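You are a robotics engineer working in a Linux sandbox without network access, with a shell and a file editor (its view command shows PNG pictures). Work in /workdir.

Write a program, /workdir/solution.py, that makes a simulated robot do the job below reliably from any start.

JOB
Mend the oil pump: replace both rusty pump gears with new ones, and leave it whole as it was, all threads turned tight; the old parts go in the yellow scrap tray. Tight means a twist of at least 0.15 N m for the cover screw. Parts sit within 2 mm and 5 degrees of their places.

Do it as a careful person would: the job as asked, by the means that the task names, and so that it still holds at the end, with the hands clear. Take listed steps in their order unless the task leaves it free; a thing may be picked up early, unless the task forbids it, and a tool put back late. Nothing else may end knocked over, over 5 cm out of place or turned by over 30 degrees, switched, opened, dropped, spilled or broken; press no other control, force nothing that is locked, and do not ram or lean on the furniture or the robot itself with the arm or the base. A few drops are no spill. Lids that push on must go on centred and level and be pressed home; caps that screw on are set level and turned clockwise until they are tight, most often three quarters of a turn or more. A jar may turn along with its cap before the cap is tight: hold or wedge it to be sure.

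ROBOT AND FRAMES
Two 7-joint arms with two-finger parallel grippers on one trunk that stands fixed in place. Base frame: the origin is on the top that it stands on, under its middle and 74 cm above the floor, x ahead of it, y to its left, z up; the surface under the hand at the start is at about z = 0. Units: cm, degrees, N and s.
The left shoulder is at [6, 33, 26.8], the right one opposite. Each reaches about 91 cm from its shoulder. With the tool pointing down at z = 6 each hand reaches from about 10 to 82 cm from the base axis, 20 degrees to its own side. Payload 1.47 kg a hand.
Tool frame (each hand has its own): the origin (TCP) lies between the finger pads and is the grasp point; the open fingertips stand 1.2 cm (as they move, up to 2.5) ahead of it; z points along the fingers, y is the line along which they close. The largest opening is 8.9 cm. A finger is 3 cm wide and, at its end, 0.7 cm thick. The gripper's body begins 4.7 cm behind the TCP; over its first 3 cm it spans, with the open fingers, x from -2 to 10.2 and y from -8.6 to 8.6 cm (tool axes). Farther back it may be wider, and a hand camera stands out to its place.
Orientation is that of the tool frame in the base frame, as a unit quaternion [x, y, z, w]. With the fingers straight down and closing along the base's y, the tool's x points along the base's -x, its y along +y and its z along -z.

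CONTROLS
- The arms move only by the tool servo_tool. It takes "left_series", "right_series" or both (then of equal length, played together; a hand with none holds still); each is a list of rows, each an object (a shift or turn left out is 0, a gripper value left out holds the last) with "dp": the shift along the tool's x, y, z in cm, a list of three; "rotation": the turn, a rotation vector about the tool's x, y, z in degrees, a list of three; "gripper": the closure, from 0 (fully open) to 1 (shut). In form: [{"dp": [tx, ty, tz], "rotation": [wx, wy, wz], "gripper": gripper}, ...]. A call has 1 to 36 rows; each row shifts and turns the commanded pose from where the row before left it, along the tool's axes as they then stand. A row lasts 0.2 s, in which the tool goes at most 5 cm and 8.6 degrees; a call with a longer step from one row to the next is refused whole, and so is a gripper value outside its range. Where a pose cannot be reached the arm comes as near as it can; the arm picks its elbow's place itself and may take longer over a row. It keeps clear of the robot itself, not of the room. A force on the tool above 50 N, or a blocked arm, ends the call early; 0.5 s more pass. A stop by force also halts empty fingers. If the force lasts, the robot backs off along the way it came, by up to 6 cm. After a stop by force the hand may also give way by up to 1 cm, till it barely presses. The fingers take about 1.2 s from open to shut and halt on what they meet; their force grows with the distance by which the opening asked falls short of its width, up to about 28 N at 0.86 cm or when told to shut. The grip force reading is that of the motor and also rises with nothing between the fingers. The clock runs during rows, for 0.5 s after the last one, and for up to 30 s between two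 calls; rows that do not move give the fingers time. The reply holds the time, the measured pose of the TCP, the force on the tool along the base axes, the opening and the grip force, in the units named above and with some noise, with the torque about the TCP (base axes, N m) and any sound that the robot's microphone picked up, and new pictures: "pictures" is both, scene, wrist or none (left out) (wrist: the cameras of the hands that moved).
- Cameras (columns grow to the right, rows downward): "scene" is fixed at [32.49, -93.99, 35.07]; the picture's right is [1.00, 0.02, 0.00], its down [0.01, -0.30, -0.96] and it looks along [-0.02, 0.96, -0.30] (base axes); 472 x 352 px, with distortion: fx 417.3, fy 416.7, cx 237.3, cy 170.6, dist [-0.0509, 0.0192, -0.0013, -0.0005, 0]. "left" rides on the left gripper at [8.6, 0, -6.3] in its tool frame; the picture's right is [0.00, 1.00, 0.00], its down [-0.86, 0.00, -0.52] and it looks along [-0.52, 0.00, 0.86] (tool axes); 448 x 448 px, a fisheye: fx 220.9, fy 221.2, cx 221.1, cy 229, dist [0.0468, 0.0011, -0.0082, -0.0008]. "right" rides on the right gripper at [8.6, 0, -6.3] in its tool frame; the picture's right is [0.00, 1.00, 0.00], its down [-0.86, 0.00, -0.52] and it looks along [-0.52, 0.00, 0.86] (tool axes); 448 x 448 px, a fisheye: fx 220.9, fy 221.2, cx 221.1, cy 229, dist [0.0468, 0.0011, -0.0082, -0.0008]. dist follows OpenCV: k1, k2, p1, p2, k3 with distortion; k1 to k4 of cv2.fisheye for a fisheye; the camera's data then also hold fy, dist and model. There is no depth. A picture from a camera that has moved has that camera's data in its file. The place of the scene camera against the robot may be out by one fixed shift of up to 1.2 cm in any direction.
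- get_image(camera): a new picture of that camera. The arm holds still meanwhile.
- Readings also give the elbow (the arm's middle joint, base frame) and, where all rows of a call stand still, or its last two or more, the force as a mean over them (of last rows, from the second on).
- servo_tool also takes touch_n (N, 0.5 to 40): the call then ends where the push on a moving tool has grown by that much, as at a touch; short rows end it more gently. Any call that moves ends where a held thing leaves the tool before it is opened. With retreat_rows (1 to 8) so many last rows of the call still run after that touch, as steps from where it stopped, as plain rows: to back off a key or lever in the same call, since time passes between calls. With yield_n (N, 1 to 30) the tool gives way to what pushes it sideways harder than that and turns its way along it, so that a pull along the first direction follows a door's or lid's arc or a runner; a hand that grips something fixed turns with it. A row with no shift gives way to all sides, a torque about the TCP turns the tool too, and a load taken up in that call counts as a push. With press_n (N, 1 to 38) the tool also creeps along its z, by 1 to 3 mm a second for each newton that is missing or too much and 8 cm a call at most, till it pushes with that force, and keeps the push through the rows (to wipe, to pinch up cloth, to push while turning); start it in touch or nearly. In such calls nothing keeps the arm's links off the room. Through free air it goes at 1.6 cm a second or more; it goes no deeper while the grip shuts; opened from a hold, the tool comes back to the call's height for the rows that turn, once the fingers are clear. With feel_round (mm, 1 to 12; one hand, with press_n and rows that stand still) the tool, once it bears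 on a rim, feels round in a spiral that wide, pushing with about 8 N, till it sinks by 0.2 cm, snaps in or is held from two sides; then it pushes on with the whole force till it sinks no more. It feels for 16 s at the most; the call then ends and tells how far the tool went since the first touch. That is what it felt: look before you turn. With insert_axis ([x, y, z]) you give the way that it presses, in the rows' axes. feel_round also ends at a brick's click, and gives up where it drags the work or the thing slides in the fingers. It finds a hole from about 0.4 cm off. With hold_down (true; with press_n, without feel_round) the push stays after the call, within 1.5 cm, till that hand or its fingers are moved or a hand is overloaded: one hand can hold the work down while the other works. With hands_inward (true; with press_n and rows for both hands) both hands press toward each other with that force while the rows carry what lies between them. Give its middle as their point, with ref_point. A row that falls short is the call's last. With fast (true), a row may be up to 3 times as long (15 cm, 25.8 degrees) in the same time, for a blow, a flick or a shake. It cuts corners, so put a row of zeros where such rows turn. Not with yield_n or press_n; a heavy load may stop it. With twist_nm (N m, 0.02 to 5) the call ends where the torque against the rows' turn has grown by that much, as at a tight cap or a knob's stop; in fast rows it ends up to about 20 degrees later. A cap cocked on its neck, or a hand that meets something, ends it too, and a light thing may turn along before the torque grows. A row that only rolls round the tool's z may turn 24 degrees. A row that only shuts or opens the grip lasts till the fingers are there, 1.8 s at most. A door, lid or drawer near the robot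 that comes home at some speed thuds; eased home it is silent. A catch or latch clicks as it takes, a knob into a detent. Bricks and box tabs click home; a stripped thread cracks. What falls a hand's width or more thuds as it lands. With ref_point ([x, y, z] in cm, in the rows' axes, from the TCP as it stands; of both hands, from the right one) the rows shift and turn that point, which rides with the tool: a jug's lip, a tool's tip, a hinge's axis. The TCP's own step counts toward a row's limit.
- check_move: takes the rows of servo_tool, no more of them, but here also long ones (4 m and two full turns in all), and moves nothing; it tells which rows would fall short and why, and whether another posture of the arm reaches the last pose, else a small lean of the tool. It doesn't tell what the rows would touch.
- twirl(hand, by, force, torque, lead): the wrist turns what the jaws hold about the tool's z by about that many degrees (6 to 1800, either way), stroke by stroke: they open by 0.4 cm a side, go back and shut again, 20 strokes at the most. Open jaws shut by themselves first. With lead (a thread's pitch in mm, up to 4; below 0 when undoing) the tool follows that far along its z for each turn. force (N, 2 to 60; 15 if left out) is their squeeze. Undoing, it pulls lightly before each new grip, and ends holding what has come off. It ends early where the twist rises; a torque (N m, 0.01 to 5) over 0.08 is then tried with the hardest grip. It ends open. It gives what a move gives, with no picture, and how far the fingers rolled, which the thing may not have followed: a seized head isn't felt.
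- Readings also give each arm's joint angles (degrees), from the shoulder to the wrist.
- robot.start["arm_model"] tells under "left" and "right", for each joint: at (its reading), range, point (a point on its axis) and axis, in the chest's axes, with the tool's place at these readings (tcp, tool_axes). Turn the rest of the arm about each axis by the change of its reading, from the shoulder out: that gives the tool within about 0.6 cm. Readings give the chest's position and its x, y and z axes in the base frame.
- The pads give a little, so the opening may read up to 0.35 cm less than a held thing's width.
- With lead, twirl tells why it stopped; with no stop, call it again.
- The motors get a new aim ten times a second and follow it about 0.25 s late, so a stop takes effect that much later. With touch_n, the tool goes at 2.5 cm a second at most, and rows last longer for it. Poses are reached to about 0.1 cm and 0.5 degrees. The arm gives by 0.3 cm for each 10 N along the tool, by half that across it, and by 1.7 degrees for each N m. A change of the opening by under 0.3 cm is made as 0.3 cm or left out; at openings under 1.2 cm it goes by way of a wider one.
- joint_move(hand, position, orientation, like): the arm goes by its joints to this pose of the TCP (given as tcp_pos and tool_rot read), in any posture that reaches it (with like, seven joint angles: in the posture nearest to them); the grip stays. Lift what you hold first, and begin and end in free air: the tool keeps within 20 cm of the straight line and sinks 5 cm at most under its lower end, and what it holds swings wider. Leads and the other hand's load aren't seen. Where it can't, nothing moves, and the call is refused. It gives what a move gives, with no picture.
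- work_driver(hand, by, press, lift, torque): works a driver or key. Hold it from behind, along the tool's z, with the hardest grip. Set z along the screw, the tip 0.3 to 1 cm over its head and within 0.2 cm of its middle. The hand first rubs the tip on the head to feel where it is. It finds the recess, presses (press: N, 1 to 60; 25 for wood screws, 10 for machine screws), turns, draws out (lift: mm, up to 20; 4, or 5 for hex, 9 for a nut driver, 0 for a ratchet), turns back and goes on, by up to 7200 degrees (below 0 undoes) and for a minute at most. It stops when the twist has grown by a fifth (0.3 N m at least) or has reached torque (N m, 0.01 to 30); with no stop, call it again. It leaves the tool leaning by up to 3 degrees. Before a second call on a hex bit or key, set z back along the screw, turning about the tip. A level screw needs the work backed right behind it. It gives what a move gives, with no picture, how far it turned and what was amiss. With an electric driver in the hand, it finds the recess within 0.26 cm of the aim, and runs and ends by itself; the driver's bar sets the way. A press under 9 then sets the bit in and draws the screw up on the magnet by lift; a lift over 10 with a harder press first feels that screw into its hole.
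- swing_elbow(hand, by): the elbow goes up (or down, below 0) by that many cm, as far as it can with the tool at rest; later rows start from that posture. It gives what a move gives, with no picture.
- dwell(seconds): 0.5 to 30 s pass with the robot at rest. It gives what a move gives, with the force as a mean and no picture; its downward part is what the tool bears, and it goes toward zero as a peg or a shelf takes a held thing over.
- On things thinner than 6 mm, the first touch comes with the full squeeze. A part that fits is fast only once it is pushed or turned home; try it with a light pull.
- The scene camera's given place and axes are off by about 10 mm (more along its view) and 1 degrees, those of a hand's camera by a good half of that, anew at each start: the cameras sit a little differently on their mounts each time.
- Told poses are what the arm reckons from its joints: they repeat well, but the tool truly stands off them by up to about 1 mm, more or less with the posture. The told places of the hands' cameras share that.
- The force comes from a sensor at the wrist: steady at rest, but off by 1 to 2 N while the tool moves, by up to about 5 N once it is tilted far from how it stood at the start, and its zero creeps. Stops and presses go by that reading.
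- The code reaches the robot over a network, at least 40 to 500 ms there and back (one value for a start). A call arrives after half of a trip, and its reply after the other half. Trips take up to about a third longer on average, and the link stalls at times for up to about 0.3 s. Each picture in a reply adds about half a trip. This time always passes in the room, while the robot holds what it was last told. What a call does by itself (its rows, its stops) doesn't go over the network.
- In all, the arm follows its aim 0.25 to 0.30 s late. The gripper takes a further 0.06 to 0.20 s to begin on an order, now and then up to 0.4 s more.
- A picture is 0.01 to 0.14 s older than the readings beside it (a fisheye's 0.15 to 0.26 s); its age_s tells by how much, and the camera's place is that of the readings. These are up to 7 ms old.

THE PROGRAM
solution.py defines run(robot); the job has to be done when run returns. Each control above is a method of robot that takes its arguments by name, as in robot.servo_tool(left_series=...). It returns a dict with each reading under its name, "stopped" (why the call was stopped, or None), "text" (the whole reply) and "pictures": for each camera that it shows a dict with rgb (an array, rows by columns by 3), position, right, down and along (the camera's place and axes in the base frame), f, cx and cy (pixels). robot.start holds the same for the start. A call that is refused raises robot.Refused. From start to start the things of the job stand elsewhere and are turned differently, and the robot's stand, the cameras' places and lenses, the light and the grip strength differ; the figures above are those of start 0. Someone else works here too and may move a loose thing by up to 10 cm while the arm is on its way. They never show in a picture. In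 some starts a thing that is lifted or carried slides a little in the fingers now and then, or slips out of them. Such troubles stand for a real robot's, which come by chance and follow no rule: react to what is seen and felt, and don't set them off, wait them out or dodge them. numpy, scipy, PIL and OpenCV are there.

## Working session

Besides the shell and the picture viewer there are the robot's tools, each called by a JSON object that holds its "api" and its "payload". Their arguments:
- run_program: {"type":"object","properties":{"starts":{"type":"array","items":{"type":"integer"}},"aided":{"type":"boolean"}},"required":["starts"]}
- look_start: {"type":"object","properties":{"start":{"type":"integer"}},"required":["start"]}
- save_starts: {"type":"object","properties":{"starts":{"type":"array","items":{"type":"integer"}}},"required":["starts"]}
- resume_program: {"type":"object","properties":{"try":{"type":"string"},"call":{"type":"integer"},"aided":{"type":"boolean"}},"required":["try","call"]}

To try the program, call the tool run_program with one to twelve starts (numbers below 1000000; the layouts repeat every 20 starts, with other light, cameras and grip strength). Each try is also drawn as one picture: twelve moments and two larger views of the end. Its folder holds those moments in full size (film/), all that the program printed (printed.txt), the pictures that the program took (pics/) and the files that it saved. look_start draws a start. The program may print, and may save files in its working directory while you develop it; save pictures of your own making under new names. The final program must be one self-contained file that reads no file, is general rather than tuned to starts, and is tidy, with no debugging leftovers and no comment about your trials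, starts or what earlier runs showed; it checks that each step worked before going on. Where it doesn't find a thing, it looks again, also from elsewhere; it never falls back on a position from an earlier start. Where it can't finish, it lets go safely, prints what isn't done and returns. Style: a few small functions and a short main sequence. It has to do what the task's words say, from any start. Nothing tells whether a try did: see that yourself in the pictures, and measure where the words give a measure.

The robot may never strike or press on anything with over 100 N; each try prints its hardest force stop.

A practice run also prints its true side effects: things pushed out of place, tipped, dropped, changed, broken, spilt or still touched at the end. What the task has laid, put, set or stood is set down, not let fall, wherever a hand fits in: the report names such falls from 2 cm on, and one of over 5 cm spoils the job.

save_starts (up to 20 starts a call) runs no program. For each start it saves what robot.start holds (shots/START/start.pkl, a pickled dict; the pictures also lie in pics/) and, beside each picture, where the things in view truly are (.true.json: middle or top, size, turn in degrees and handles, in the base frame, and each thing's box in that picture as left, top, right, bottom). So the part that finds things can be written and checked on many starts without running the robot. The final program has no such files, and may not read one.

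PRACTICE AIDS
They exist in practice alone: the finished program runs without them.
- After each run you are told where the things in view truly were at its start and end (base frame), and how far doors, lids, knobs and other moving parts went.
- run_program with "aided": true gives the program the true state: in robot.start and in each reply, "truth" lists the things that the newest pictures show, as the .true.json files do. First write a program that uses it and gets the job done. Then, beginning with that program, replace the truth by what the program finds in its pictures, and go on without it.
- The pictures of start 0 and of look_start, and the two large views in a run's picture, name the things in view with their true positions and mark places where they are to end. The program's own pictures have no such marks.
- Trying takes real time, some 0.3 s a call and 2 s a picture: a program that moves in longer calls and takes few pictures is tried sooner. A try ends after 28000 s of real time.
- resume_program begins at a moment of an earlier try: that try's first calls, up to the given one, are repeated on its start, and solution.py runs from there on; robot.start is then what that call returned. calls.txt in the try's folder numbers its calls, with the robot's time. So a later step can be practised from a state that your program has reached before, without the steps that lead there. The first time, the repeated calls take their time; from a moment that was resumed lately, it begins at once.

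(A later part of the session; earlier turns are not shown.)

```bash
cd /workdir && cat dev/p3_hand.py dev/p4_bench.py
```

```text
# ---------------------------------------------------------------- moving
# A Goal's heading is the direction in which the camera stands out from the hand; its tilt lifts that side.

Goal = namedtuple('Goal', 'xy z heading tilt', defaults=[0.])
Load = namedtuple('Load', 'hold point turn')    # how a part is held; its place and turn against the tool


def tool_axes(heading, tilt):
    return Rotation.from_euler('ZXY', np.stack(np.broadcast_arrays(heading, 180, tilt), -1), degrees=True)


def aim(xy, z, point, heading, tilt=0.):
    """The goal that brings a point of the tool's frame to this place."""
    tcp = raised(xy, z) - tool_axes(heading, tilt).apply(point)
    return Goal(tcp[:2], tcp[2], heading, tilt)


def closure(opening):
    return float(np.clip(1 - opening / 8.87, 0, 1))


def hand_outline(goal, openings):
    """Points on the outside of the fingers, the gripper's body and its camera."""
    profile = [(TIP, 0), (TIP, .7), (1.5, 1), (.5, 1.2), (-1.5, 2.4), (-3, 3.8), (-4.7, 4.2), (-4.7, 2.5), (-4.7, 1)]
    fingers = [(x, side * (opening / 2 + out), z - (max(opening - 1.8, 0) / 6.4) ** 2) for x in np.linspace(-1.5, 1.5, 5)
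               for side in (-1, 1) for opening in np.ravel(openings) for z, out in profile]
    camera = [(x, y, -4.7) for x in np.linspace(-2, 10.2, 11) for y in (-2.2, -.7, .7, 2.2)]
    body = [p for z in np.arange(-7.7, -30, -3) for p in disc((0, 0), 5, z)[::2]]
    return tool_axes(goal.heading, goal.tilt).apply(fingers + camera + body) + raised(goal.xy, goal.z)


class Hand:
    def __init__(self, robot, side):
        model = robot.start['arm_model'][side]
        self.robot, self.side, self.readings = robot, side, dict(robot.start)
        self.base = np.array(model['point'][0][:2])
        self.wrist_sense = -np.sign(np.dot(model['axis'][6], model['tool_axes'][2]))
        self.fix = np.zeros(6)      # see View
        self.pump = None            # where this arm, with its own small errors, finds the pump
        self.load = None            # what it holds
        self.trail = self.base      # where the part that it went for was last
        self.parked = False
        self.track(afresh=True)

    def read(self, name):
        return np.array(self.readings[f'{self.side}_{name}'], float)

    def track(self, afresh=False):
        """Follow the commanded pose, from which rows start: single readings scatter round it."""
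        position, axes = self.read('tcp_pos'), Rotation.from_quat(self.read('tool_rot'))
        if afresh:
            self.position, self.axes, self.count = position, axes, 1
        else:
            self.count = min(self.count + 1, 8)
            self.position = self.position + (position - self.position) / self.count
            self.axes = self.axes * (self.axes.inv() * axes) ** (1 / self.count)

    @property
    def here(self):
        x, y, z = self.axes.as_matrix().T
        return Goal(self.position[:2], self.position[2], bearing(y) + 90, np.degrees(np.arctan2(x[2], -z[2])))

    def swing(self, goal, near=0.):
        """The heading against the direction from the arm's base, which is about what the last joint reads."""
        return near + wrap(goal.heading - bearing(goal.xy - self.base) - near)

    @property
    def wrist(self):
        return self.swing(self.here, self.wrist_sense * self.read('joint angles')[6])

    def slack(self, xy):
        """How far a place lies inside the arm's reach with the tool pointing down, and off the other arm."""
        distance = apart(xy, self.base)
        return np.min([distance - 17.5, 70 - distance, apart(xy, self.base * [1, -1]) - 23], 0)

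    def path(self, goals, step=4.6, turn=8.):
        """Poses along straight lines that bend round the arm's own base and never wind the wrist up."""
        poses, start, swing = [], self.here, self.wrist
        for goal in goals:
            line = np.linspace([*start.xy, start.z, swing, start.tilt],
                               [*goal.xy, goal.z, self.swing(goal), goal.tilt], 1000)
            offset = line[:, :2] - self.base
            distance = apart(offset, 0)
            line[:, :2] = self.base + offset * np.maximum(1, min(26, *distance[[0, -1]]) / distance)[:, None]
            line[:, 3] += bearing(offset.T)
            change = np.diff(line, axis=0)
            effort = np.r_[0, np.maximum(apart(change[:, :3], 0) / step, apart(change[:, 3:], 0) / turn).cumsum()]
            marks = np.linspace(0, effort[-1], int(np.ceil(effort[-1] - .01)) + 1)[1:]
            knots = np.transpose([np.interp(marks, effort, column) for column in line.T])
            poses += [(knot[:3], tool_axes(*knot[3:])) for knot in knots]
            start, swing = goal, self.swing(goal)
        return poses

    def rows(self, poses):
        starts = [(self.position, self.axes)] + poses
        return [{'dp': axes.inv().apply(goal - position).tolist(),
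                 'rotation': (axes.inv() * goal_axes).as_rotvec(degrees=True).tolist()}
                for (position, axes), (goal, goal_axes) in zip(starts, poses)]

    def servo(self, rows, **options):
        """Play rows and tell whether they were stopped."""
        self.readings = self.robot.servo_tool(**{f'{self.side}_series': rows}, **options)
        self.parked, stopped = False, bool(self.readings['stopped'])
        if stopped and 'touch_n' in options:
            self.position = raised(self.position[:2], self.read('tcp_pos')[2])
        elif stopped or 'press_n' in options:
            self.track(afresh=True)
        else:
            for row in rows:
                self.position = self.position + self.axes.apply(row.get('dp', [0, 0, 0]))
                self.axes = self.axes * Rotation.from_rotvec(row.get('rotation', [0, 0, 0]), degrees=True)
        if self.load:
            self.trail = self.position[:2]
        if apart(self.read('tcp_pos'), self.position) > .8:
            self.track(afresh=True)
            raise Trouble('the arm fell short')
        if self.load and self.read('width') < .3:
            self.load = None
            raise Trouble('a part slipped out of the fingers')
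        return stopped

    def route(self, goal, height):
        """Up, across at the given height or more, and down."""
        return [end._replace(z=max(end.z, height)) for end in (self.here, goal)] + [goal]

    def can_reach(self, goal):
        rows = self.rows(self.path(self.route(goal, HOVER)))
        if len(rows) > 36:
            rows = self.rows(self.path(self.route(goal, HOVER), 12, 24))
        return not rows or 'fall short' not in self.robot.check_move(**{f'{self.side}_series': rows})['text']

    def move(self, *goals, opening=None):
        poses = self.path(goals, 2. if self.load else 4.6) or [(self.position, self.axes)]
        for i in range(0, len(poses), 36):
            rows = self.rows(poses[i:i + 36])
            if opening is not None:
                rows[0]['gripper'] = closure(opening)
            if self.servo(rows):
                raise Trouble('the arm was stopped on its way')
        self.track()

    def travel(self, goal, height=HOVER, opening=None):
        self.move(*self.route(goal, height), opening=opening)

    def rise(self, height=HOVER):
        if self.here.z < height:
            self.move(self.here._replace(z=height))

    def unfold(self, limit=45):
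        """The elbow wanders off to the side in time; bring it back on top, and tell whether that was needed."""
        if abs(self.read('joint angles')[2]) < limit or self.load:
            return False
        self.rise(25)
        out = np.clip(bearing(self.here.xy - self.base), -60, 60)
        self.readings = self.robot.joint_move(
            hand=self.side, position=[*(self.base + 34 * unit(out)), 36], orientation=list(tool_axes(out, 0).as_quat()),
            like=[-self.wrist_sense * out, -20, 0, 120, 0, 80, 0])
        self.track(afresh=True)
        return True

    def park(self):
        if not self.parked:
            self.unfold()
            side = np.sign(self.base[1]) * 80
            self.travel(Goal(self.base + 58 * unit(side), 40., side))
            self.parked = True

    def lower(self, z, slow=.5, beyond=.5):
        """Sink to a touch that is expected at about this height of the TCP; tell by how much it came higher."""
        top = self.here.z
        slow = min(z + slow, top)
        levels = np.r_[np.linspace(top, slow, min(6, int((top - slow) / 2) + 1) + 1)[1:],
                       np.linspace(slow, z - beyond, min(30, int(abs(slow - z + beyond) / .125) + 1) + 1)[1:]]
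        self.servo(self.rows([(raised(self.here.xy, level), self.axes) for level in levels]), touch_n=3)
        return self.here.z - z

    def pull(self):
        """Lift a little, and tell whether that went freely."""
        poses = [(self.position + [0, 0, up], self.axes) for up in (.1, .2, .4, .7, 1.2, 2, 2.8)]
        return not self.servo(self.rows(poses), touch_n=14)

    def feel(self):
        """Feel round for the hole that the load has missed, and push it in."""
        self.servo([{}, {}], press_n=6, feel_round=5, insert_axis=self.axes.inv().apply([0, 0, -1]).tolist())

    def grip(self, opening):
        if opening:
            self.load = None
        self.servo([{'gripper': closure(opening)}])
        return self.read('width')

    def let_go(self):
        self.grip(self.read('width') + 1.1)

    def roll(self, degrees, pitch=0.):
        """Rows that turn the hand clockwise, seen from above, and follow a thread."""
        n = int(abs(degrees) / 23.5) + 1
        return [{'rotation': [0, 0, degrees / n], 'dp': [0, 0, pitch * degrees / n / 360]}] * n

    def look(self):
        self.readings = self.robot.dwell(seconds=.5)
        return View(self.robot.get_image(camera=self.side)['pictures'][self.side], self.fix)



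# ---------------------------------------------------------------- the bench

CIRCLE = np.arange(0., 360, 15)
HALF_CIRCLE = np.arange(-90., 91, 10)
TEETH = np.arange(-3., 40, 3)
CELL = .5
CELLS = np.stack(np.meshgrid(np.arange(0, 60, CELL), np.arange(-62, 62, CELL)), -1)

# Solids are made of rounded blocks: middle, half size, radius of the rounding, height.
PUMP_BLOCKS = [(0, 0, 6.5, 8.4, 0, PLATE_TOP), (0, 0, 0, 1.75, 3.25, HOUSING_TOP),
               (3.5, 0, 1.5, 1.2, 0, 4.5), (-3.5, 0, 2, .6, 0, 4.), *((*xy, 0, 0, .5, BOLT_TOP) for xy in BOLTS),
               *((*xy, 0, 0, 1.05, HOUSING_TOP) for xy in SCREWS), *((*xy, 0, 0, .6, 6.3) for xy in SHAFTS)]
COVER_BLOCKS = [(0, 0, 0, 1.75, 3.25, 0), (0, 0, 0, 1.75, 1.05, 1.6), *((*xy, 0, 0, 1.05, 1.3) for xy in SCREWS)]
TRAY_BLOCK, BOARD_BLOCK = (0, 0, 6.5, 8.5, 0, TRAY_TOP), (0, 0, 6.5, 7, 0, BOARD_TOP)
KEY_BLOCK, GEAR_BLOCK, POST_BLOCK = (0, 0, .9, 3.8, 0, KEY_TOP), (0, 0, 0, 0, 2.7, 5.2), (0, 0, 0, 0, 6.5, 30)


def beside(xy, blocks):
    """How far places lie outside each of these placed blocks, seen from above."""
    offset = xy[..., None, :] - blocks[:, :2]
    outside = abs(np.stack([np.sum(offset * unit(blocks[:, 6] + turn), -1) for turn in (0, 90)], -1)) - blocks[:, 2:4]
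    return apart(np.maximum(outside, 0), 0) + np.minimum(outside.max(-1), 0) - blocks[:, 4]


class Bench:
    """What is known of the bench, and which hand goes where."""

    def __init__(self, robot):
        self.hands = [Hand(robot, 'right'), Hand(robot, 'left')]
        self.hand = self.carrier = self.hands[0]    # the hand at work, and the one that last went for a part
        self.free = np.zeros(CELLS.shape[:2], bool)
        self.pump = self.tray = self.board = None
        self.cover = self.key = None    # unknown while they are carried or lost
        self.home = None                # how the key stands in its board
        self.leaflet = []               # as placed blocks; they also fill the unseen far side
        self.spots = []                 # where small things stand, the likeliest new gear first
        self.misses = []                # the goals at which the fingers have failed in this step
        self.stray = False              # whether a new gear has left its spot and is not yet accounted for

    def look(self):
        view = self.hand.look()
        is_bare, seen = view.sample(bare, raised(CELLS, 0), last_row=235)
        seen &= apart(CELLS, view.origin[:2]) < .9 * view.origin[2]
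        self.free[seen] = is_bare[seen] > .5
        return view

    def survey(self, x=26.):
        """Look the whole bench over, each hand its own side."""
        views = []
        for self.hand, other in (self.hands[::-1], self.hands):
            other.park()
            side = np.sign(self.hand.base[1])
            for y in (40, 22, 4):
                self.hand.travel(Goal(np.array([x, side * y]), 24., -90 * side), opening=9)
                views.append(self.look())
        self.take_stock(views)

    def take_stock(self, views):
        """Find the known things, then the leaflet and whatever small things stand about."""
        self.pump = self.pump or pick_out(views, PLATE)
        self.tray, self.board = pick_out(views, TRAY) or self.tray, pick_out(views, BOARD) or self.board
        self.key, self.leaflet, self.spots = pick_out(views, KEY) or self.key, [], []
        odd = np.full(CELLS.shape[:2], 2.)
        for view in views:
            plain, seen = view.sample(lambda *tone: bare(*tone) + red(*tone), raised(CELLS, 2.2))
            seen &= apart(CELLS, view.origin[:2]) < view.origin[2]
            odd[seen] = np.minimum(odd, ndimage.gaussian_filter(np.clip(1 - plain, 0, 1), .7))[seen]
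        odd[self.relief(CELLS, .6) > 0] = 0
        large = ndimage.distance_transform_edt(ndimage.distance_transform_edt(odd > .4, CELL) < 3.5, CELL) < 5
        ahead = np.maximum.accumulate(large & (odd > .4) & (CELLS[..., 0] > np.where(odd < 2, 35, 50)), 1)
        slope = raised(CELLS, ahead.cumsum(1) * CELL * LEAFLET_SLOPE)[::5, ::2].reshape(-1, 3)
        self.leaflet = [(x + 9, y, 9.5, 1.25, 0, top, 0) for x, y, top in slope if 0 < top < LEAFLET_TOP + 2]
        odd = ndimage.gaussian_filter(np.where(large | (odd > 1), 0, odd), 1.4 / CELL)
        spots = CELLS[(odd == ndimage.maximum_filter(odd, 13)) & (odd > .12)]
        self.spots = sorted(spots, key=lambda xy: -max(
            locate([view], gear_model(GEAR_TOP), xy, 2.5, .15, TEETH, .6).score for view in views))

    def blocks(self):
        """All that is known to stand on the bench, with each block's turn added."""
        things = [(self.pump, PUMP_BLOCKS), (self.tray, [TRAY_BLOCK]), (self.board, [BOARD_BLOCK]),
                  (self.key, [KEY_BLOCK]), *((Pose(xy), [GEAR_BLOCK]) for xy in self.spots),
                  *((Pose(xy), [POST_BLOCK]) for xy in (np.zeros(2), *(hand.base for hand in self.hands)))]
        if self.cover:
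            things.append((self.cover, np.add(COVER_BLOCKS, [0, 0, 0, 0, 0, self.cover.z])))
        return np.array([(*placed(block[:2], pose), *block[2:], pose.turn)
                         for pose, blocks in things if pose for block in blocks] + self.leaflet)

    def relief(self, xy, margin=0., blocks=None):
        """The height of the known things at a grid of places."""
        blocks = np.array(blocks) if blocks else self.blocks()
        return np.array([np.where(beside(row, blocks) < margin, blocks[:, 5], 0).max(-1) for row in xy])

    def clearance(self, goal, openings, blocks):
        points = hand_outline(goal, openings)
        blocks = blocks[beside(goal.xy, blocks) < 16 + abs(goal.tilt) / 4]
        above = points[:, 2:] - blocks[:, 5]
        return np.maximum(beside(points[:, :2], blocks), above).min(initial=9 if points[:, 2].min() > -.1 else 0)

    def use(self, first, *others):
        """Bring in the hand that reaches all these places best, or at least the first."""
        def ease(hand):
            slack = min(3, *(hand.slack(xy) for xy in (first, *others)))
            return slack + 10 * min(0, hand.slack(first)) + .1 * (hand is self.hand)

        return self.call_in(max(self.hands, key=ease))

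    def other(self, hand):
        return self.hands[hand is self.hands[0]]

    def call_in(self, hand):
        self.other(hand).park()
        self.hand = hand
        if hand.pump is None:
            self.measure_pump()
        return hand

    def go_for(self, xy):
        """Note where the hand is about to take a part: a search for it would begin there."""
        self.carrier, self.hand.trail = self.hand, xy
        return self.hand

    def choose(self, goals, openings=2.2, room=-9., costs=0.):
        """The handiest of these goals that the hand reaches with at least this much room round it."""
        hand, blocks, options = self.hand, self.blocks(), []
        hand.unfold()
        for goal, cost in zip(goals, np.broadcast_to(costs, len(goals))):
            swing, slack = hand.swing(goal), hand.slack(goal.xy - 23 * unit(goal.tilt)[1] * unit(goal.heading))
            if abs(swing) < 168 and slack > -14 and (clearance := self.clearance(goal, openings, blocks)) > room:
                cost += abs(swing - hand.wrist) / 300 + max(0, abs(swing) - 130) / 30
                cost += 4 * sum(apart(goal.xy, miss.xy) < 2.5 and abs(wrap(goal.heading - miss.heading, 180)) < 20
                                for miss in self.misses)
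                options.append((cost - min(2.5, clearance) - min(4, slack) / 2, goal))
        best = [goal for _, goal in sorted(options, key=lambda option: option[0])[:16]]
        while not (goal := next(filter(hand.can_reach, best), None)):
            if not (best and hand.unfold(15)):
                raise OutOfReach('a place is out of reach')
        return goal

    def choose_grip(self, goals, hold, costs=0.):
        """A grip with room for the fingers all the way in; the other hand is called in if this one has none."""
        openings = np.linspace(hold.width, hold.opening, 4)
        with suppress(Trouble):
            return self.choose(goals, openings, .05, costs)
        self.call_in(self.other(self.hand))
        return self.choose(goals, openings, .05, costs)

    def carry(self, goal):
        """Bring the load over the goal, no higher than it takes to clear the pump or the key."""
        hand = self.hand
        way = [position[:2] for position, _ in hand.path([goal])] + [goal.xy]
        past_key = self.key and apart(way, self.key.xy).min() < (12 if hand.load.hold is BY_RIDGE else 8)
        floor = KEY_TOP if past_key else COVER_TOP + 1.6 if self.cover and self.cover.z > 4 else HOUSING_TOP + STUB
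        height = floor + 1.3 + hand.load.hold.below + hand.load.point[2]
        hand.travel(goal._replace(z=height), height)

    def look_at(self, xy, z=HOVER, headings=CIRCLE, lead=7.):
        """A view with the camera about over this place."""
        goals = [Goal(xy - lead * unit(heading), z, heading) for heading in headings]
        self.hand.travel(self.choose(goals, self.hand.read('width'), .5))
        return self.look()

    def look_twice(self, xy, z=HOVER, lead=5.):
        """Views of a place from two sides."""
        first = self.look_at(xy, z, lead=lead)
        return [first, self.look_at(xy, z, self.hand.here.heading + np.arange(105, 256, 15), lead)]

    def look_round(self, xy, z=16.):
        """Slanting views of a place from all the sides that the hand gets to."""
        views = []
        for side in bearing(xy - self.hand.base) + np.arange(-150, 151, 60):
            with suppress(Trouble):
                views.append(self.look_at(xy + .7 * z * unit(side), z, side + np.arange(-90, 91, 30), 8.6))
        return views

    def measure_pump(self):
        """Calibrate the hand's camera on the pump's bolts, seen from several sides and heights."""
        hand, views = self.hand, []
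        outward = bearing(self.pump.xy - hand.base)
        for swing, z, lead in ((-130, 22, 9), (-110, HOVER, 5), (-40, HOVER, 11), (0, HOVER, 4),
                               (50, 22, 6), (110, HOVER, 11), (130, HOVER, 5)):
            headings = outward + swing + np.array([-15, 0, 15])
            options = [Goal(self.pump.xy - k * lead * unit(h), z, h) for h in headings for k in (1, .6, .2, 2)]
            with suppress(Trouble):
                hand.travel(self.choose([goal for goal in options if hand.slack(goal.xy) > 0][:3]), opening=9)
                views.append(self.look())
        pump = calibrate(views, self.pump) if views else self.pump._replace(score=0)
        if pump.score < 12 and hand.slack(pump.xy) > 0:
            raise Trouble("the pump's bolts were not seen well")
        hand.pump = self.pump = pump

    def free_spot(self, room=12.):
        """A bare place near the pump that the hand reaches."""
        free = ndimage.binary_closing(self.free) & (self.relief(CELLS) == 0)
        space = ndimage.distance_transform_edt(np.pad(free, 1), CELL)[1:-1, 1:-1]
        merit = np.minimum(space, room) + np.minimum(self.hand.slack(CELLS), 6) - apart(CELLS, self.pump.xy) / 15
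        return CELLS[np.unravel_index(merit.argmax(), merit.shape)]

    def clear_spot(self, room=12.):
        """A free spot that a fresh look has borne out."""
        for _ in range(4):
            xy = self.free_spot(room)
            self.look_at(xy, 20)
            if apart(xy, self.free_spot(room)) < 2.5:
                break
        return self.free_spot(room)


def pick_out(views, model):
    """Find a large thing anywhere in these views."""
    finds = [(locate([view], model, view.origin[:2], 24, .5, HALF_CIRCLE), view) for view in views]
    rough, view = max(finds, key=lambda find: find[0].score)
    pose = locate([view], model, rough.xy, 4, .2, rough.turn + np.arange(-12, 13, 3))
    return pose if pose.score > .5 else None
```

```bash
cd /workdir && sed -n 1,350p dev/p5_job.py
```

```text
# ---------------------------------------------------------------- handling
# A way to hold a part: the grip's width and its play, the opening to come with, how far the part reaches below
# its top face, whether the fingertips rest on that face (it then hangs level), and how unsure its height is.

Hold = namedtuple('Hold', 'width play opening below rests doubt')
BY_STUB = Hold(1.2, .3, 2.3, 3.7, True, .4)
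BY_STUB_ASLANT = Hold(1.2, .3, 3.2, 3.7, False, .4)
BY_TEETH = Hold(4.1, 2.5, 7.2, 3.5, False, 1.2)
BY_RIDGE = Hold(2.1, .5, 3.6, 1.4, True, 1.5)
BY_SIDES = Hold(6.8, 1., 8.87, 9., False, .5)
BY_OUTLINE = Hold(4.8, 3.3, 8.87, 5., False, 1.5)
BY_HEAD = Hold(HEAD_WIDTH, .3, 2.6, SCREW_REACH, True, .4)
BY_SCREW_SIDES = Hold(HEAD_WIDTH, .6, 2., 1.5, False, .6)
BY_SCREW_ANYHOW = Hold(1.7, 1.1, 3.4, 1.5, False, .6)
BY_HANDLE = Hold(1.8, .3, 3.6, 10.6, False, .4)
BY_ONE_ARM = Hold(2., .9, 3.8, 9.6, False, 2.2)
BY_SHAFT = Hold(.6, .25, 2.6, 9.6, False, 1.2)
BY_BOTH_ENDS = Hold(7.5, .5, 8.87, 9.7, False, .4)
PLACES = [np.array([x, y]) for x in (15., 38.) for y in (-57., -34., -11., 11., 34., 57.)]


def grasp(bench, hold, goal):
    """Shut the fingers on a part, and tell how much higher than expected they came to rest."""
    hand = bench.hand
    hand.travel(goal._replace(z=max(HOVER, goal.z + 3)), opening=hold.opening)
    early = hand.lower(goal.z, slow=hold.doubt + .1, beyond=(hold.doubt + .1) * hold.rests)
    if abs(early) > hold.doubt or abs(hand.grip(0) - hold.width) > hold.play:
        hand.grip(hold.opening)
        bench.misses.append(goal)
        raise Miss('the fingers did not get hold of a part')
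    return early


def take(bench, hold, part, goal):
    hand = bench.go_for(part.xy)
    top = raised(part.xy, part.z + grasp(bench, hold, goal) * hold.rests)
    point = hand.axes.inv().apply(top - hand.read('tcp_pos')) * [1, 0, 1]
    hand.load = Load(hold, point, part.turn - hand.here.heading)
    if not hand.pull():
        hand.lower(goal.z)
        hand.let_go()
        raise Trouble('a part did not come free')


def snatch(bench, hold, lump, headings=CIRCLE):
    """Take a part whose pose is only roughly known, with the fingers as low and as upright as there is room."""
    options = [(aim(lump.xy, tips, (x, 0, TIP), heading, tilt), 3 * (tips + abs(x)) + abs(tilt) / 12)
               for tips in np.arange(max(lump.z - hold.doubt - .3, .3), lump.z + hold.width / 2 - .7, .4)
               for heading in headings for tilt in (0, -20, 20) for x in (0, -1.1, 1.1)]
    goals, costs = zip(*options)
    take(bench, hold, lump, bench.choose_grip(goals, hold, costs))


def bring(bench, xy, z, turns, tilt):
    """Carry the load over a place, in the handiest of these turns; tell the goal that would put it there."""
    hand = bench.hand
    goals = [aim(xy, z, hand.load.point, turn - hand.load.turn, tilt) for turn in turns]
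    goal = bench.choose(goals, min(hand.read('width') + 1.1, 8.87))
    bench.carry(goal)
    return goal


def set_down(bench, xy, z, turns=CIRCLE, tilt=0., doubt=1.5):
    """Lower the load till it stands, let go, and tell how it stands."""
    hand = bench.hand
    goal = bring(bench, xy, z, turns, tilt)
    if hand.lower(goal.z, slow=doubt, beyond=1.) > doubt + .3:
        raise Trouble('something is in the way')
    part = Part(xy, z, goal.heading + hand.load.turn)
    hand.let_go()
    hand.rise()
    if bench.stray:
        bench.spots, bench.stray = [xy, *bench.spots], False
    return part


def seat(bench, xy, z, turns, tilt=0.):
    """Lower the load into its place and let go. It may have slid down in the fingers by a centimetre."""
    hand = bench.hand
    for _ in range(3):
        goal = bring(bench, xy, z, turns, tilt)
        if hand.lower(goal.z, slow=3.) > .25:
            hand.feel()
        if hand.here.z < goal.z + 1.1:
            return hand.let_go()
        hand.pull()
    raise Trouble('a part would not go into its place')


def press_home(hand, top):
    """Press on a part's face with the open fingers, and check that it has gone right down."""
    if hand.lower(top + TIP) > .2:
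        hand.servo([{}] * 8, press_n=10)
    early = hand.here.z - top - TIP
    hand.rise()
    if early > .4:
        raise Trouble('a part stands proud of its place')


# ---------------------------------------------------------------- finding things again

def refind(bench, model, pose, z):
    """A large thing's pose now; it may have been moved."""
    for reach in (12, 3):
        rough = locate([bench.look_at(pose.xy, z)], model, pose.xy, reach, .3, pose.turn + HALF_CIRCLE)
        shift, pose = apart(rough.xy, pose.xy), rough
        if shift < 2.5:
            break
    if pose.score < .35:
        raise Trouble('a thing was not found where it had been')
    return pose


def search(bench, finder, places):
    """Look round one place after another, till the finder makes something out."""
    for xy in places:
        for _ in range(3):
            bench.use(xy, bench.pump.xy)
            views = bench.look_round(xy, 22 if finder is make_out_key else 16)
            part = finder(views, xy) if len(views) > 2 else None
            if not part or apart(part.xy, xy) < 7:
                break
            xy = part.xy
        if part:
            bench.use(part.xy, bench.pump.xy)
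            return part
    return None


def outward_from(xy):
    return [xy, *sorted(PLACES, key=lambda place: apart(place, xy))]


def find(bench, finder, name):
    """Search the bench for a thing, beginning where a hand last had it."""
    part = search(bench, finder, outward_from(bench.carrier.trail))
    if not part:
        raise Lost(f'{name} was found nowhere')
    return part


def floor_map(bench, cells, margin):
    """What a loose thing would lie on. The leaflet shows parts too, and where grips keep failing there is none."""
    in_vain = sum(apart(cells, goal.xy) < 2.5 for goal in bench.misses) > 3
    return bench.relief(cells, .2) + 99 * (in_vain | (bench.relief(cells, margin, bench.leaflet) > 0))


def lump_finder(bench, cue, bulk=3.2):
    """Rust in the tray is no find, and steel on steel can't be made out."""
    def finder(views, xy):
        cells = grid(xy, 14, .4)
        floor = floor_map(bench, cells, 2.5)
        hidden = ~np.isin(floor, (0, PLATE_TOP, BOARD_TOP)) if cue is grey else floor == TRAY_TOP
        return carve(views, cue, cells, floor + 99 * hidden, bulk)

    return finder


def cover_finder(bench):
    aside = [(COVER_THICK, 0), (COVER_THICK + 1.2, 0), (COVER_THICK + BOARD_TOP, 0), (COVER_THICK + RIDGE_HIGH, 180)]
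    return lambda views, xy: (make_out_cover(views, xy, aside) or lump_finder(bench, grey, 6.4)(views, xy)
                              or make_out_cover(views, xy, [(COVER_TOP, 0), (COVER_TOP + STUB, 0)]))


def screw_finder(bench):
    return lambda views, xy: make_out_screw(views, xy, floor_map(bench, grid(xy, 14, .2), 0.))


# ---------------------------------------------------------------- the cover and its screws

def cover_grip(bench, cover, shift=0.):
    """Where the hand grips the cover's ridge, or its sides if it lies face down."""
    hold, point, tilt = (BY_SIDES, (0, 0, .4), -25) if cover.lean else (BY_RIDGE, (0, 0, TIP), 0)
    xy = placed((0, shift), cover)
    return bench.choose_grip([aim(xy, cover.z, point, cover.turn + side, tilt) for side in (-90, 90)], hold)


def turn_over(bench, cover, spot):
    """Stand the cover on its end so that it leans towards the hand, and draw the hand out from under it."""
    take(bench, BY_SIDES, cover, cover_grip(bench, cover))
    hand = bench.hand
    headings = bearing(spot - hand.base) + np.array([-110, -90, -70, 70, 90, 110])
    goal = bring(bench, spot, 5., headings + hand.load.turn, 80)
    hand.lower(goal.z, slow=1.5, beyond=1.)
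    hand.grip(BY_SIDES.opening)
    hand.move(aim(hand.here.xy, hand.here.z, (0, 0, 10), goal.heading, goal.tilt))
    hand.rise(18)


def find_cover(bench):
    """Find the cover. One that lies face down is turned over, one that is propped up is laid on a clear spot."""
    if bench.cover:
        bench.go_for(bench.cover.xy)
    bench.cover = None
    for attempt in range(6):
        cover = find(bench, cover_finder(bench), 'the cover')
        if cover.lean == 0:
            bench.cover = cover
            return
        spot = bench.clear_spot()
        with suppress(Miss, OutOfReach):
            if cover.lean and attempt % 3 < 2:
                turn_over(bench, cover, spot)
            else:
                snatch(bench, BY_OUTLINE, cover, cover.turn + 60 * attempt + np.r_[75:106:15, 255:286:15])
                set_down(bench, spot, COVER_THICK, doubt=7)
        free_hand(bench)
    raise Trouble('the cover would not lie flat')


def take_cover(bench):
    """Take the cover by its ridge; further along it, if a finger comes down on something."""
    cover, bench.cover = bench.cover, None
    bench.go_for(cover.xy)
    for shift in (0, 1.5, -1.5):
        with suppress(Miss):
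            return take(bench, BY_RIDGE, cover, cover_grip(bench, cover, shift))
    raise Trouble('the fingers did not get hold of the cover')


def spin_screw(bench, index, sense):
    """Turn a screw right out or in with the fingertips, which slip on a head that has come down."""
    hand = bench.use(bench.pump.xy)
    xy = placed(SCREWS[index], hand.pump)
    hand.travel(Goal(xy, HOVER, bearing(xy - hand.base) + 140 * sense), opening=1.9)
    if hand.lower(COVER_TOP + TIP + .2, slow=1.4, beyond=0) > .4:
        raise Miss('the fingers did not get round a screw')
    for _ in range(6):
        if abs(hand.grip(0) - HEAD_WIDTH) > .3:
            raise Miss('there is no screw between the fingers')
        hand.servo(hand.roll(280 * sense, PITCH))
        hand.servo([{'gripper': closure(1.9)}] + hand.roll(-280 * sense, PITCH))


def move_cover(bench):
    """Put the cover on a clear spot, with its screws undone but still in their holes."""
    cover = bench.cover
    hand = bench.use(cover.xy, bench.pump.xy)
    spot = bench.clear_spot(8.5)
    if cover.z == COVER_TOP and apart(cover.xy, bench.pump.xy) < .5:
        for index in (0, 1):
            with suppress(Miss):
                spin_screw(bench, index, -1)
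        bench.cover = Part(hand.pump.xy, COVER_TOP, hand.pump.turn)
    take_cover(bench)
    bench.cover = set_down(bench, spot, COVER_THICK, doubt=1.5 if cover.z == COVER_TOP else 4)


def lift_cover(bench):
    if not bench.cover:
        find_cover(bench)
    if bench.cover.z >= COVER_TOP:
        move_cover(bench)


def fit_cover(bench):
    find_cover(bench)
    if bench.cover.z > COVER_THICK or bench.hand.slack(bench.pump.xy) < 0:
        move_cover(bench)
        find_cover(bench)
    take_cover(bench)
    pump = bench.hand.pump
    seat(bench, pump.xy, COVER_TOP, [pump.turn])
    bench.cover = Part(pump.xy, COVER_TOP, pump.turn)
    press_home(bench.hand, COVER_TOP)


def head_grip(bench, xy, turns):
    """Where the hand grips a screw on the table by its head, so aslant that the shank stands out of the fingers."""
    goals = [aim(xy, 0, (-1.5, 0, TIP), turn + 180, 60) for turn in turns]
    return bench.choose([goal for goal in goals if abs(bench.hand.swing(goal)) > 45], BY_HEAD.opening, .05)


def lay_screw(bench, screw):
    """Move a screw to a clear spot, and turn it so that the hand gets at its head."""
    spot, lying = bench.clear_spot(), screw.lean == 77
    try:
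        snatch(bench, BY_SCREW_SIDES, screw, screw.turn + np.array([0, 180]) if lying else CIRCLE)
    except OutOfReach:
        snatch(bench, BY_SCREW_ANYHOW, screw._replace(xy=placed((-.6 * lying, 0), screw)))
    turn = head_grip(bench, spot, CIRCLE).heading + 180
    set_down(bench, spot, HEAD_MIDDLE[77], [turn] if lying else CIRCLE, 0 if lying else 60, doubt=2.5)


def take_screw(bench):
    for _ in range(5):
        screw = find(bench, screw_finder(bench), 'a screw')
        if screw.z == HEAD_MIDDLE[77] and bench.hand.slack(bench.pump.xy) > 0:
            with suppress(OutOfReach):
                return take(bench, BY_HEAD, screw, head_grip(bench, placed((-.1, 0), screw), [screw.turn]))
        lay_screw(bench, screw)
    raise Trouble('a screw would not lie right')


def insert_screw(bench, index):
    """Tap round with a loose screw till its tip sinks into its hole in the cover, and let go."""
    take_screw(bench)
    hand = bench.hand
    hole, turns = placed(SCREWS[index], hand.pump), CIRCLE
    for shift in np.concatenate([[(0, 0)], .15 * unit(CIRCLE[::4]), .3 * unit(CIRCLE[::2])]):
        goal = bring(bench, hole + shift, COVER_TOP + SCREW_REACH - .6, turns, 60 - 77)
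        if hand.lower(goal.z, slow=1.2, beyond=0) < .25:
            hand.let_go()
            return hand.rise()
        turns = [goal.heading + hand.load.turn]
    raise Trouble('a screw would not go into its hole')


def run_in_screw(bench, index):
    for _ in range(3):
        with suppress(Miss):
            return spin_screw(bench, index, 1)
        insert_screw(bench, index)
    raise Trouble('a screw is not in its hole')


# ---------------------------------------------------------------- the key

def find_key_hole(bench):
    bench.board = refind(bench, BOARD, bench.board, 24)
    views = bench.look_twice(bench.board.xy, 17, 7)
    holes = [locate(views, HOLE, bench.board.xy + 4.2 * unit(turn), .9, .05, [turn])
             for turn in bench.board.turn + np.arange(0, 360, 90)]
    return max(holes, key=lambda hole: hole.score)


def end_grips(key):
    """The ways to grip both ends of the key's handle, each with the angle from the fingers' line to the shaft."""
    return [(aim(key.xy, key.z, (x, 0, 1.15), key.turn + side, tilt), lean - tilt)
            for side, lean in ((0, key.lean), (180, -key.lean)) for tilt in (-20, -10, 0, 20, 40, 55) for x in (-1, 0, 1)]


def take_by_ends(bench, key, grips):
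    goal = bench.choose_grip([goal for goal, _ in grips], BY_BOTH_ENDS)
    take(bench, BY_BOTH_ENDS, key, goal)
    return next(angle for option, angle in grips if option is goal)


def take_key_anyhow(bench, key):
    """Take the key by its ends, else by what else the fingers get at; tell the tilt at which to put it down."""
    with suppress(Trouble):
        angle = take_by_ends(bench, key, [grip for grip in end_grips(key) if 25 < grip[1] < 126 or -100 < grip[1] < -62])
        return np.clip(np.sign(angle) * 90 - angle, -20, 55)
    down, out = unit(key.lean)
    arms = [(BY_ONE_ARM, key._replace(xy=key.xy + 2.3 * unit(key.turn + side)), 90) for side in (-90, 90)]
    shaft = [(BY_SHAFT, key._replace(xy=key.xy + d * out * unit(key.turn), z=key.z - d * down), 0) for d in (3, 6, 8.5)]
    for hold, lump, across in arms + shaft if key.lean < 126 else shaft[2:]:
        with suppress(Trouble):
```

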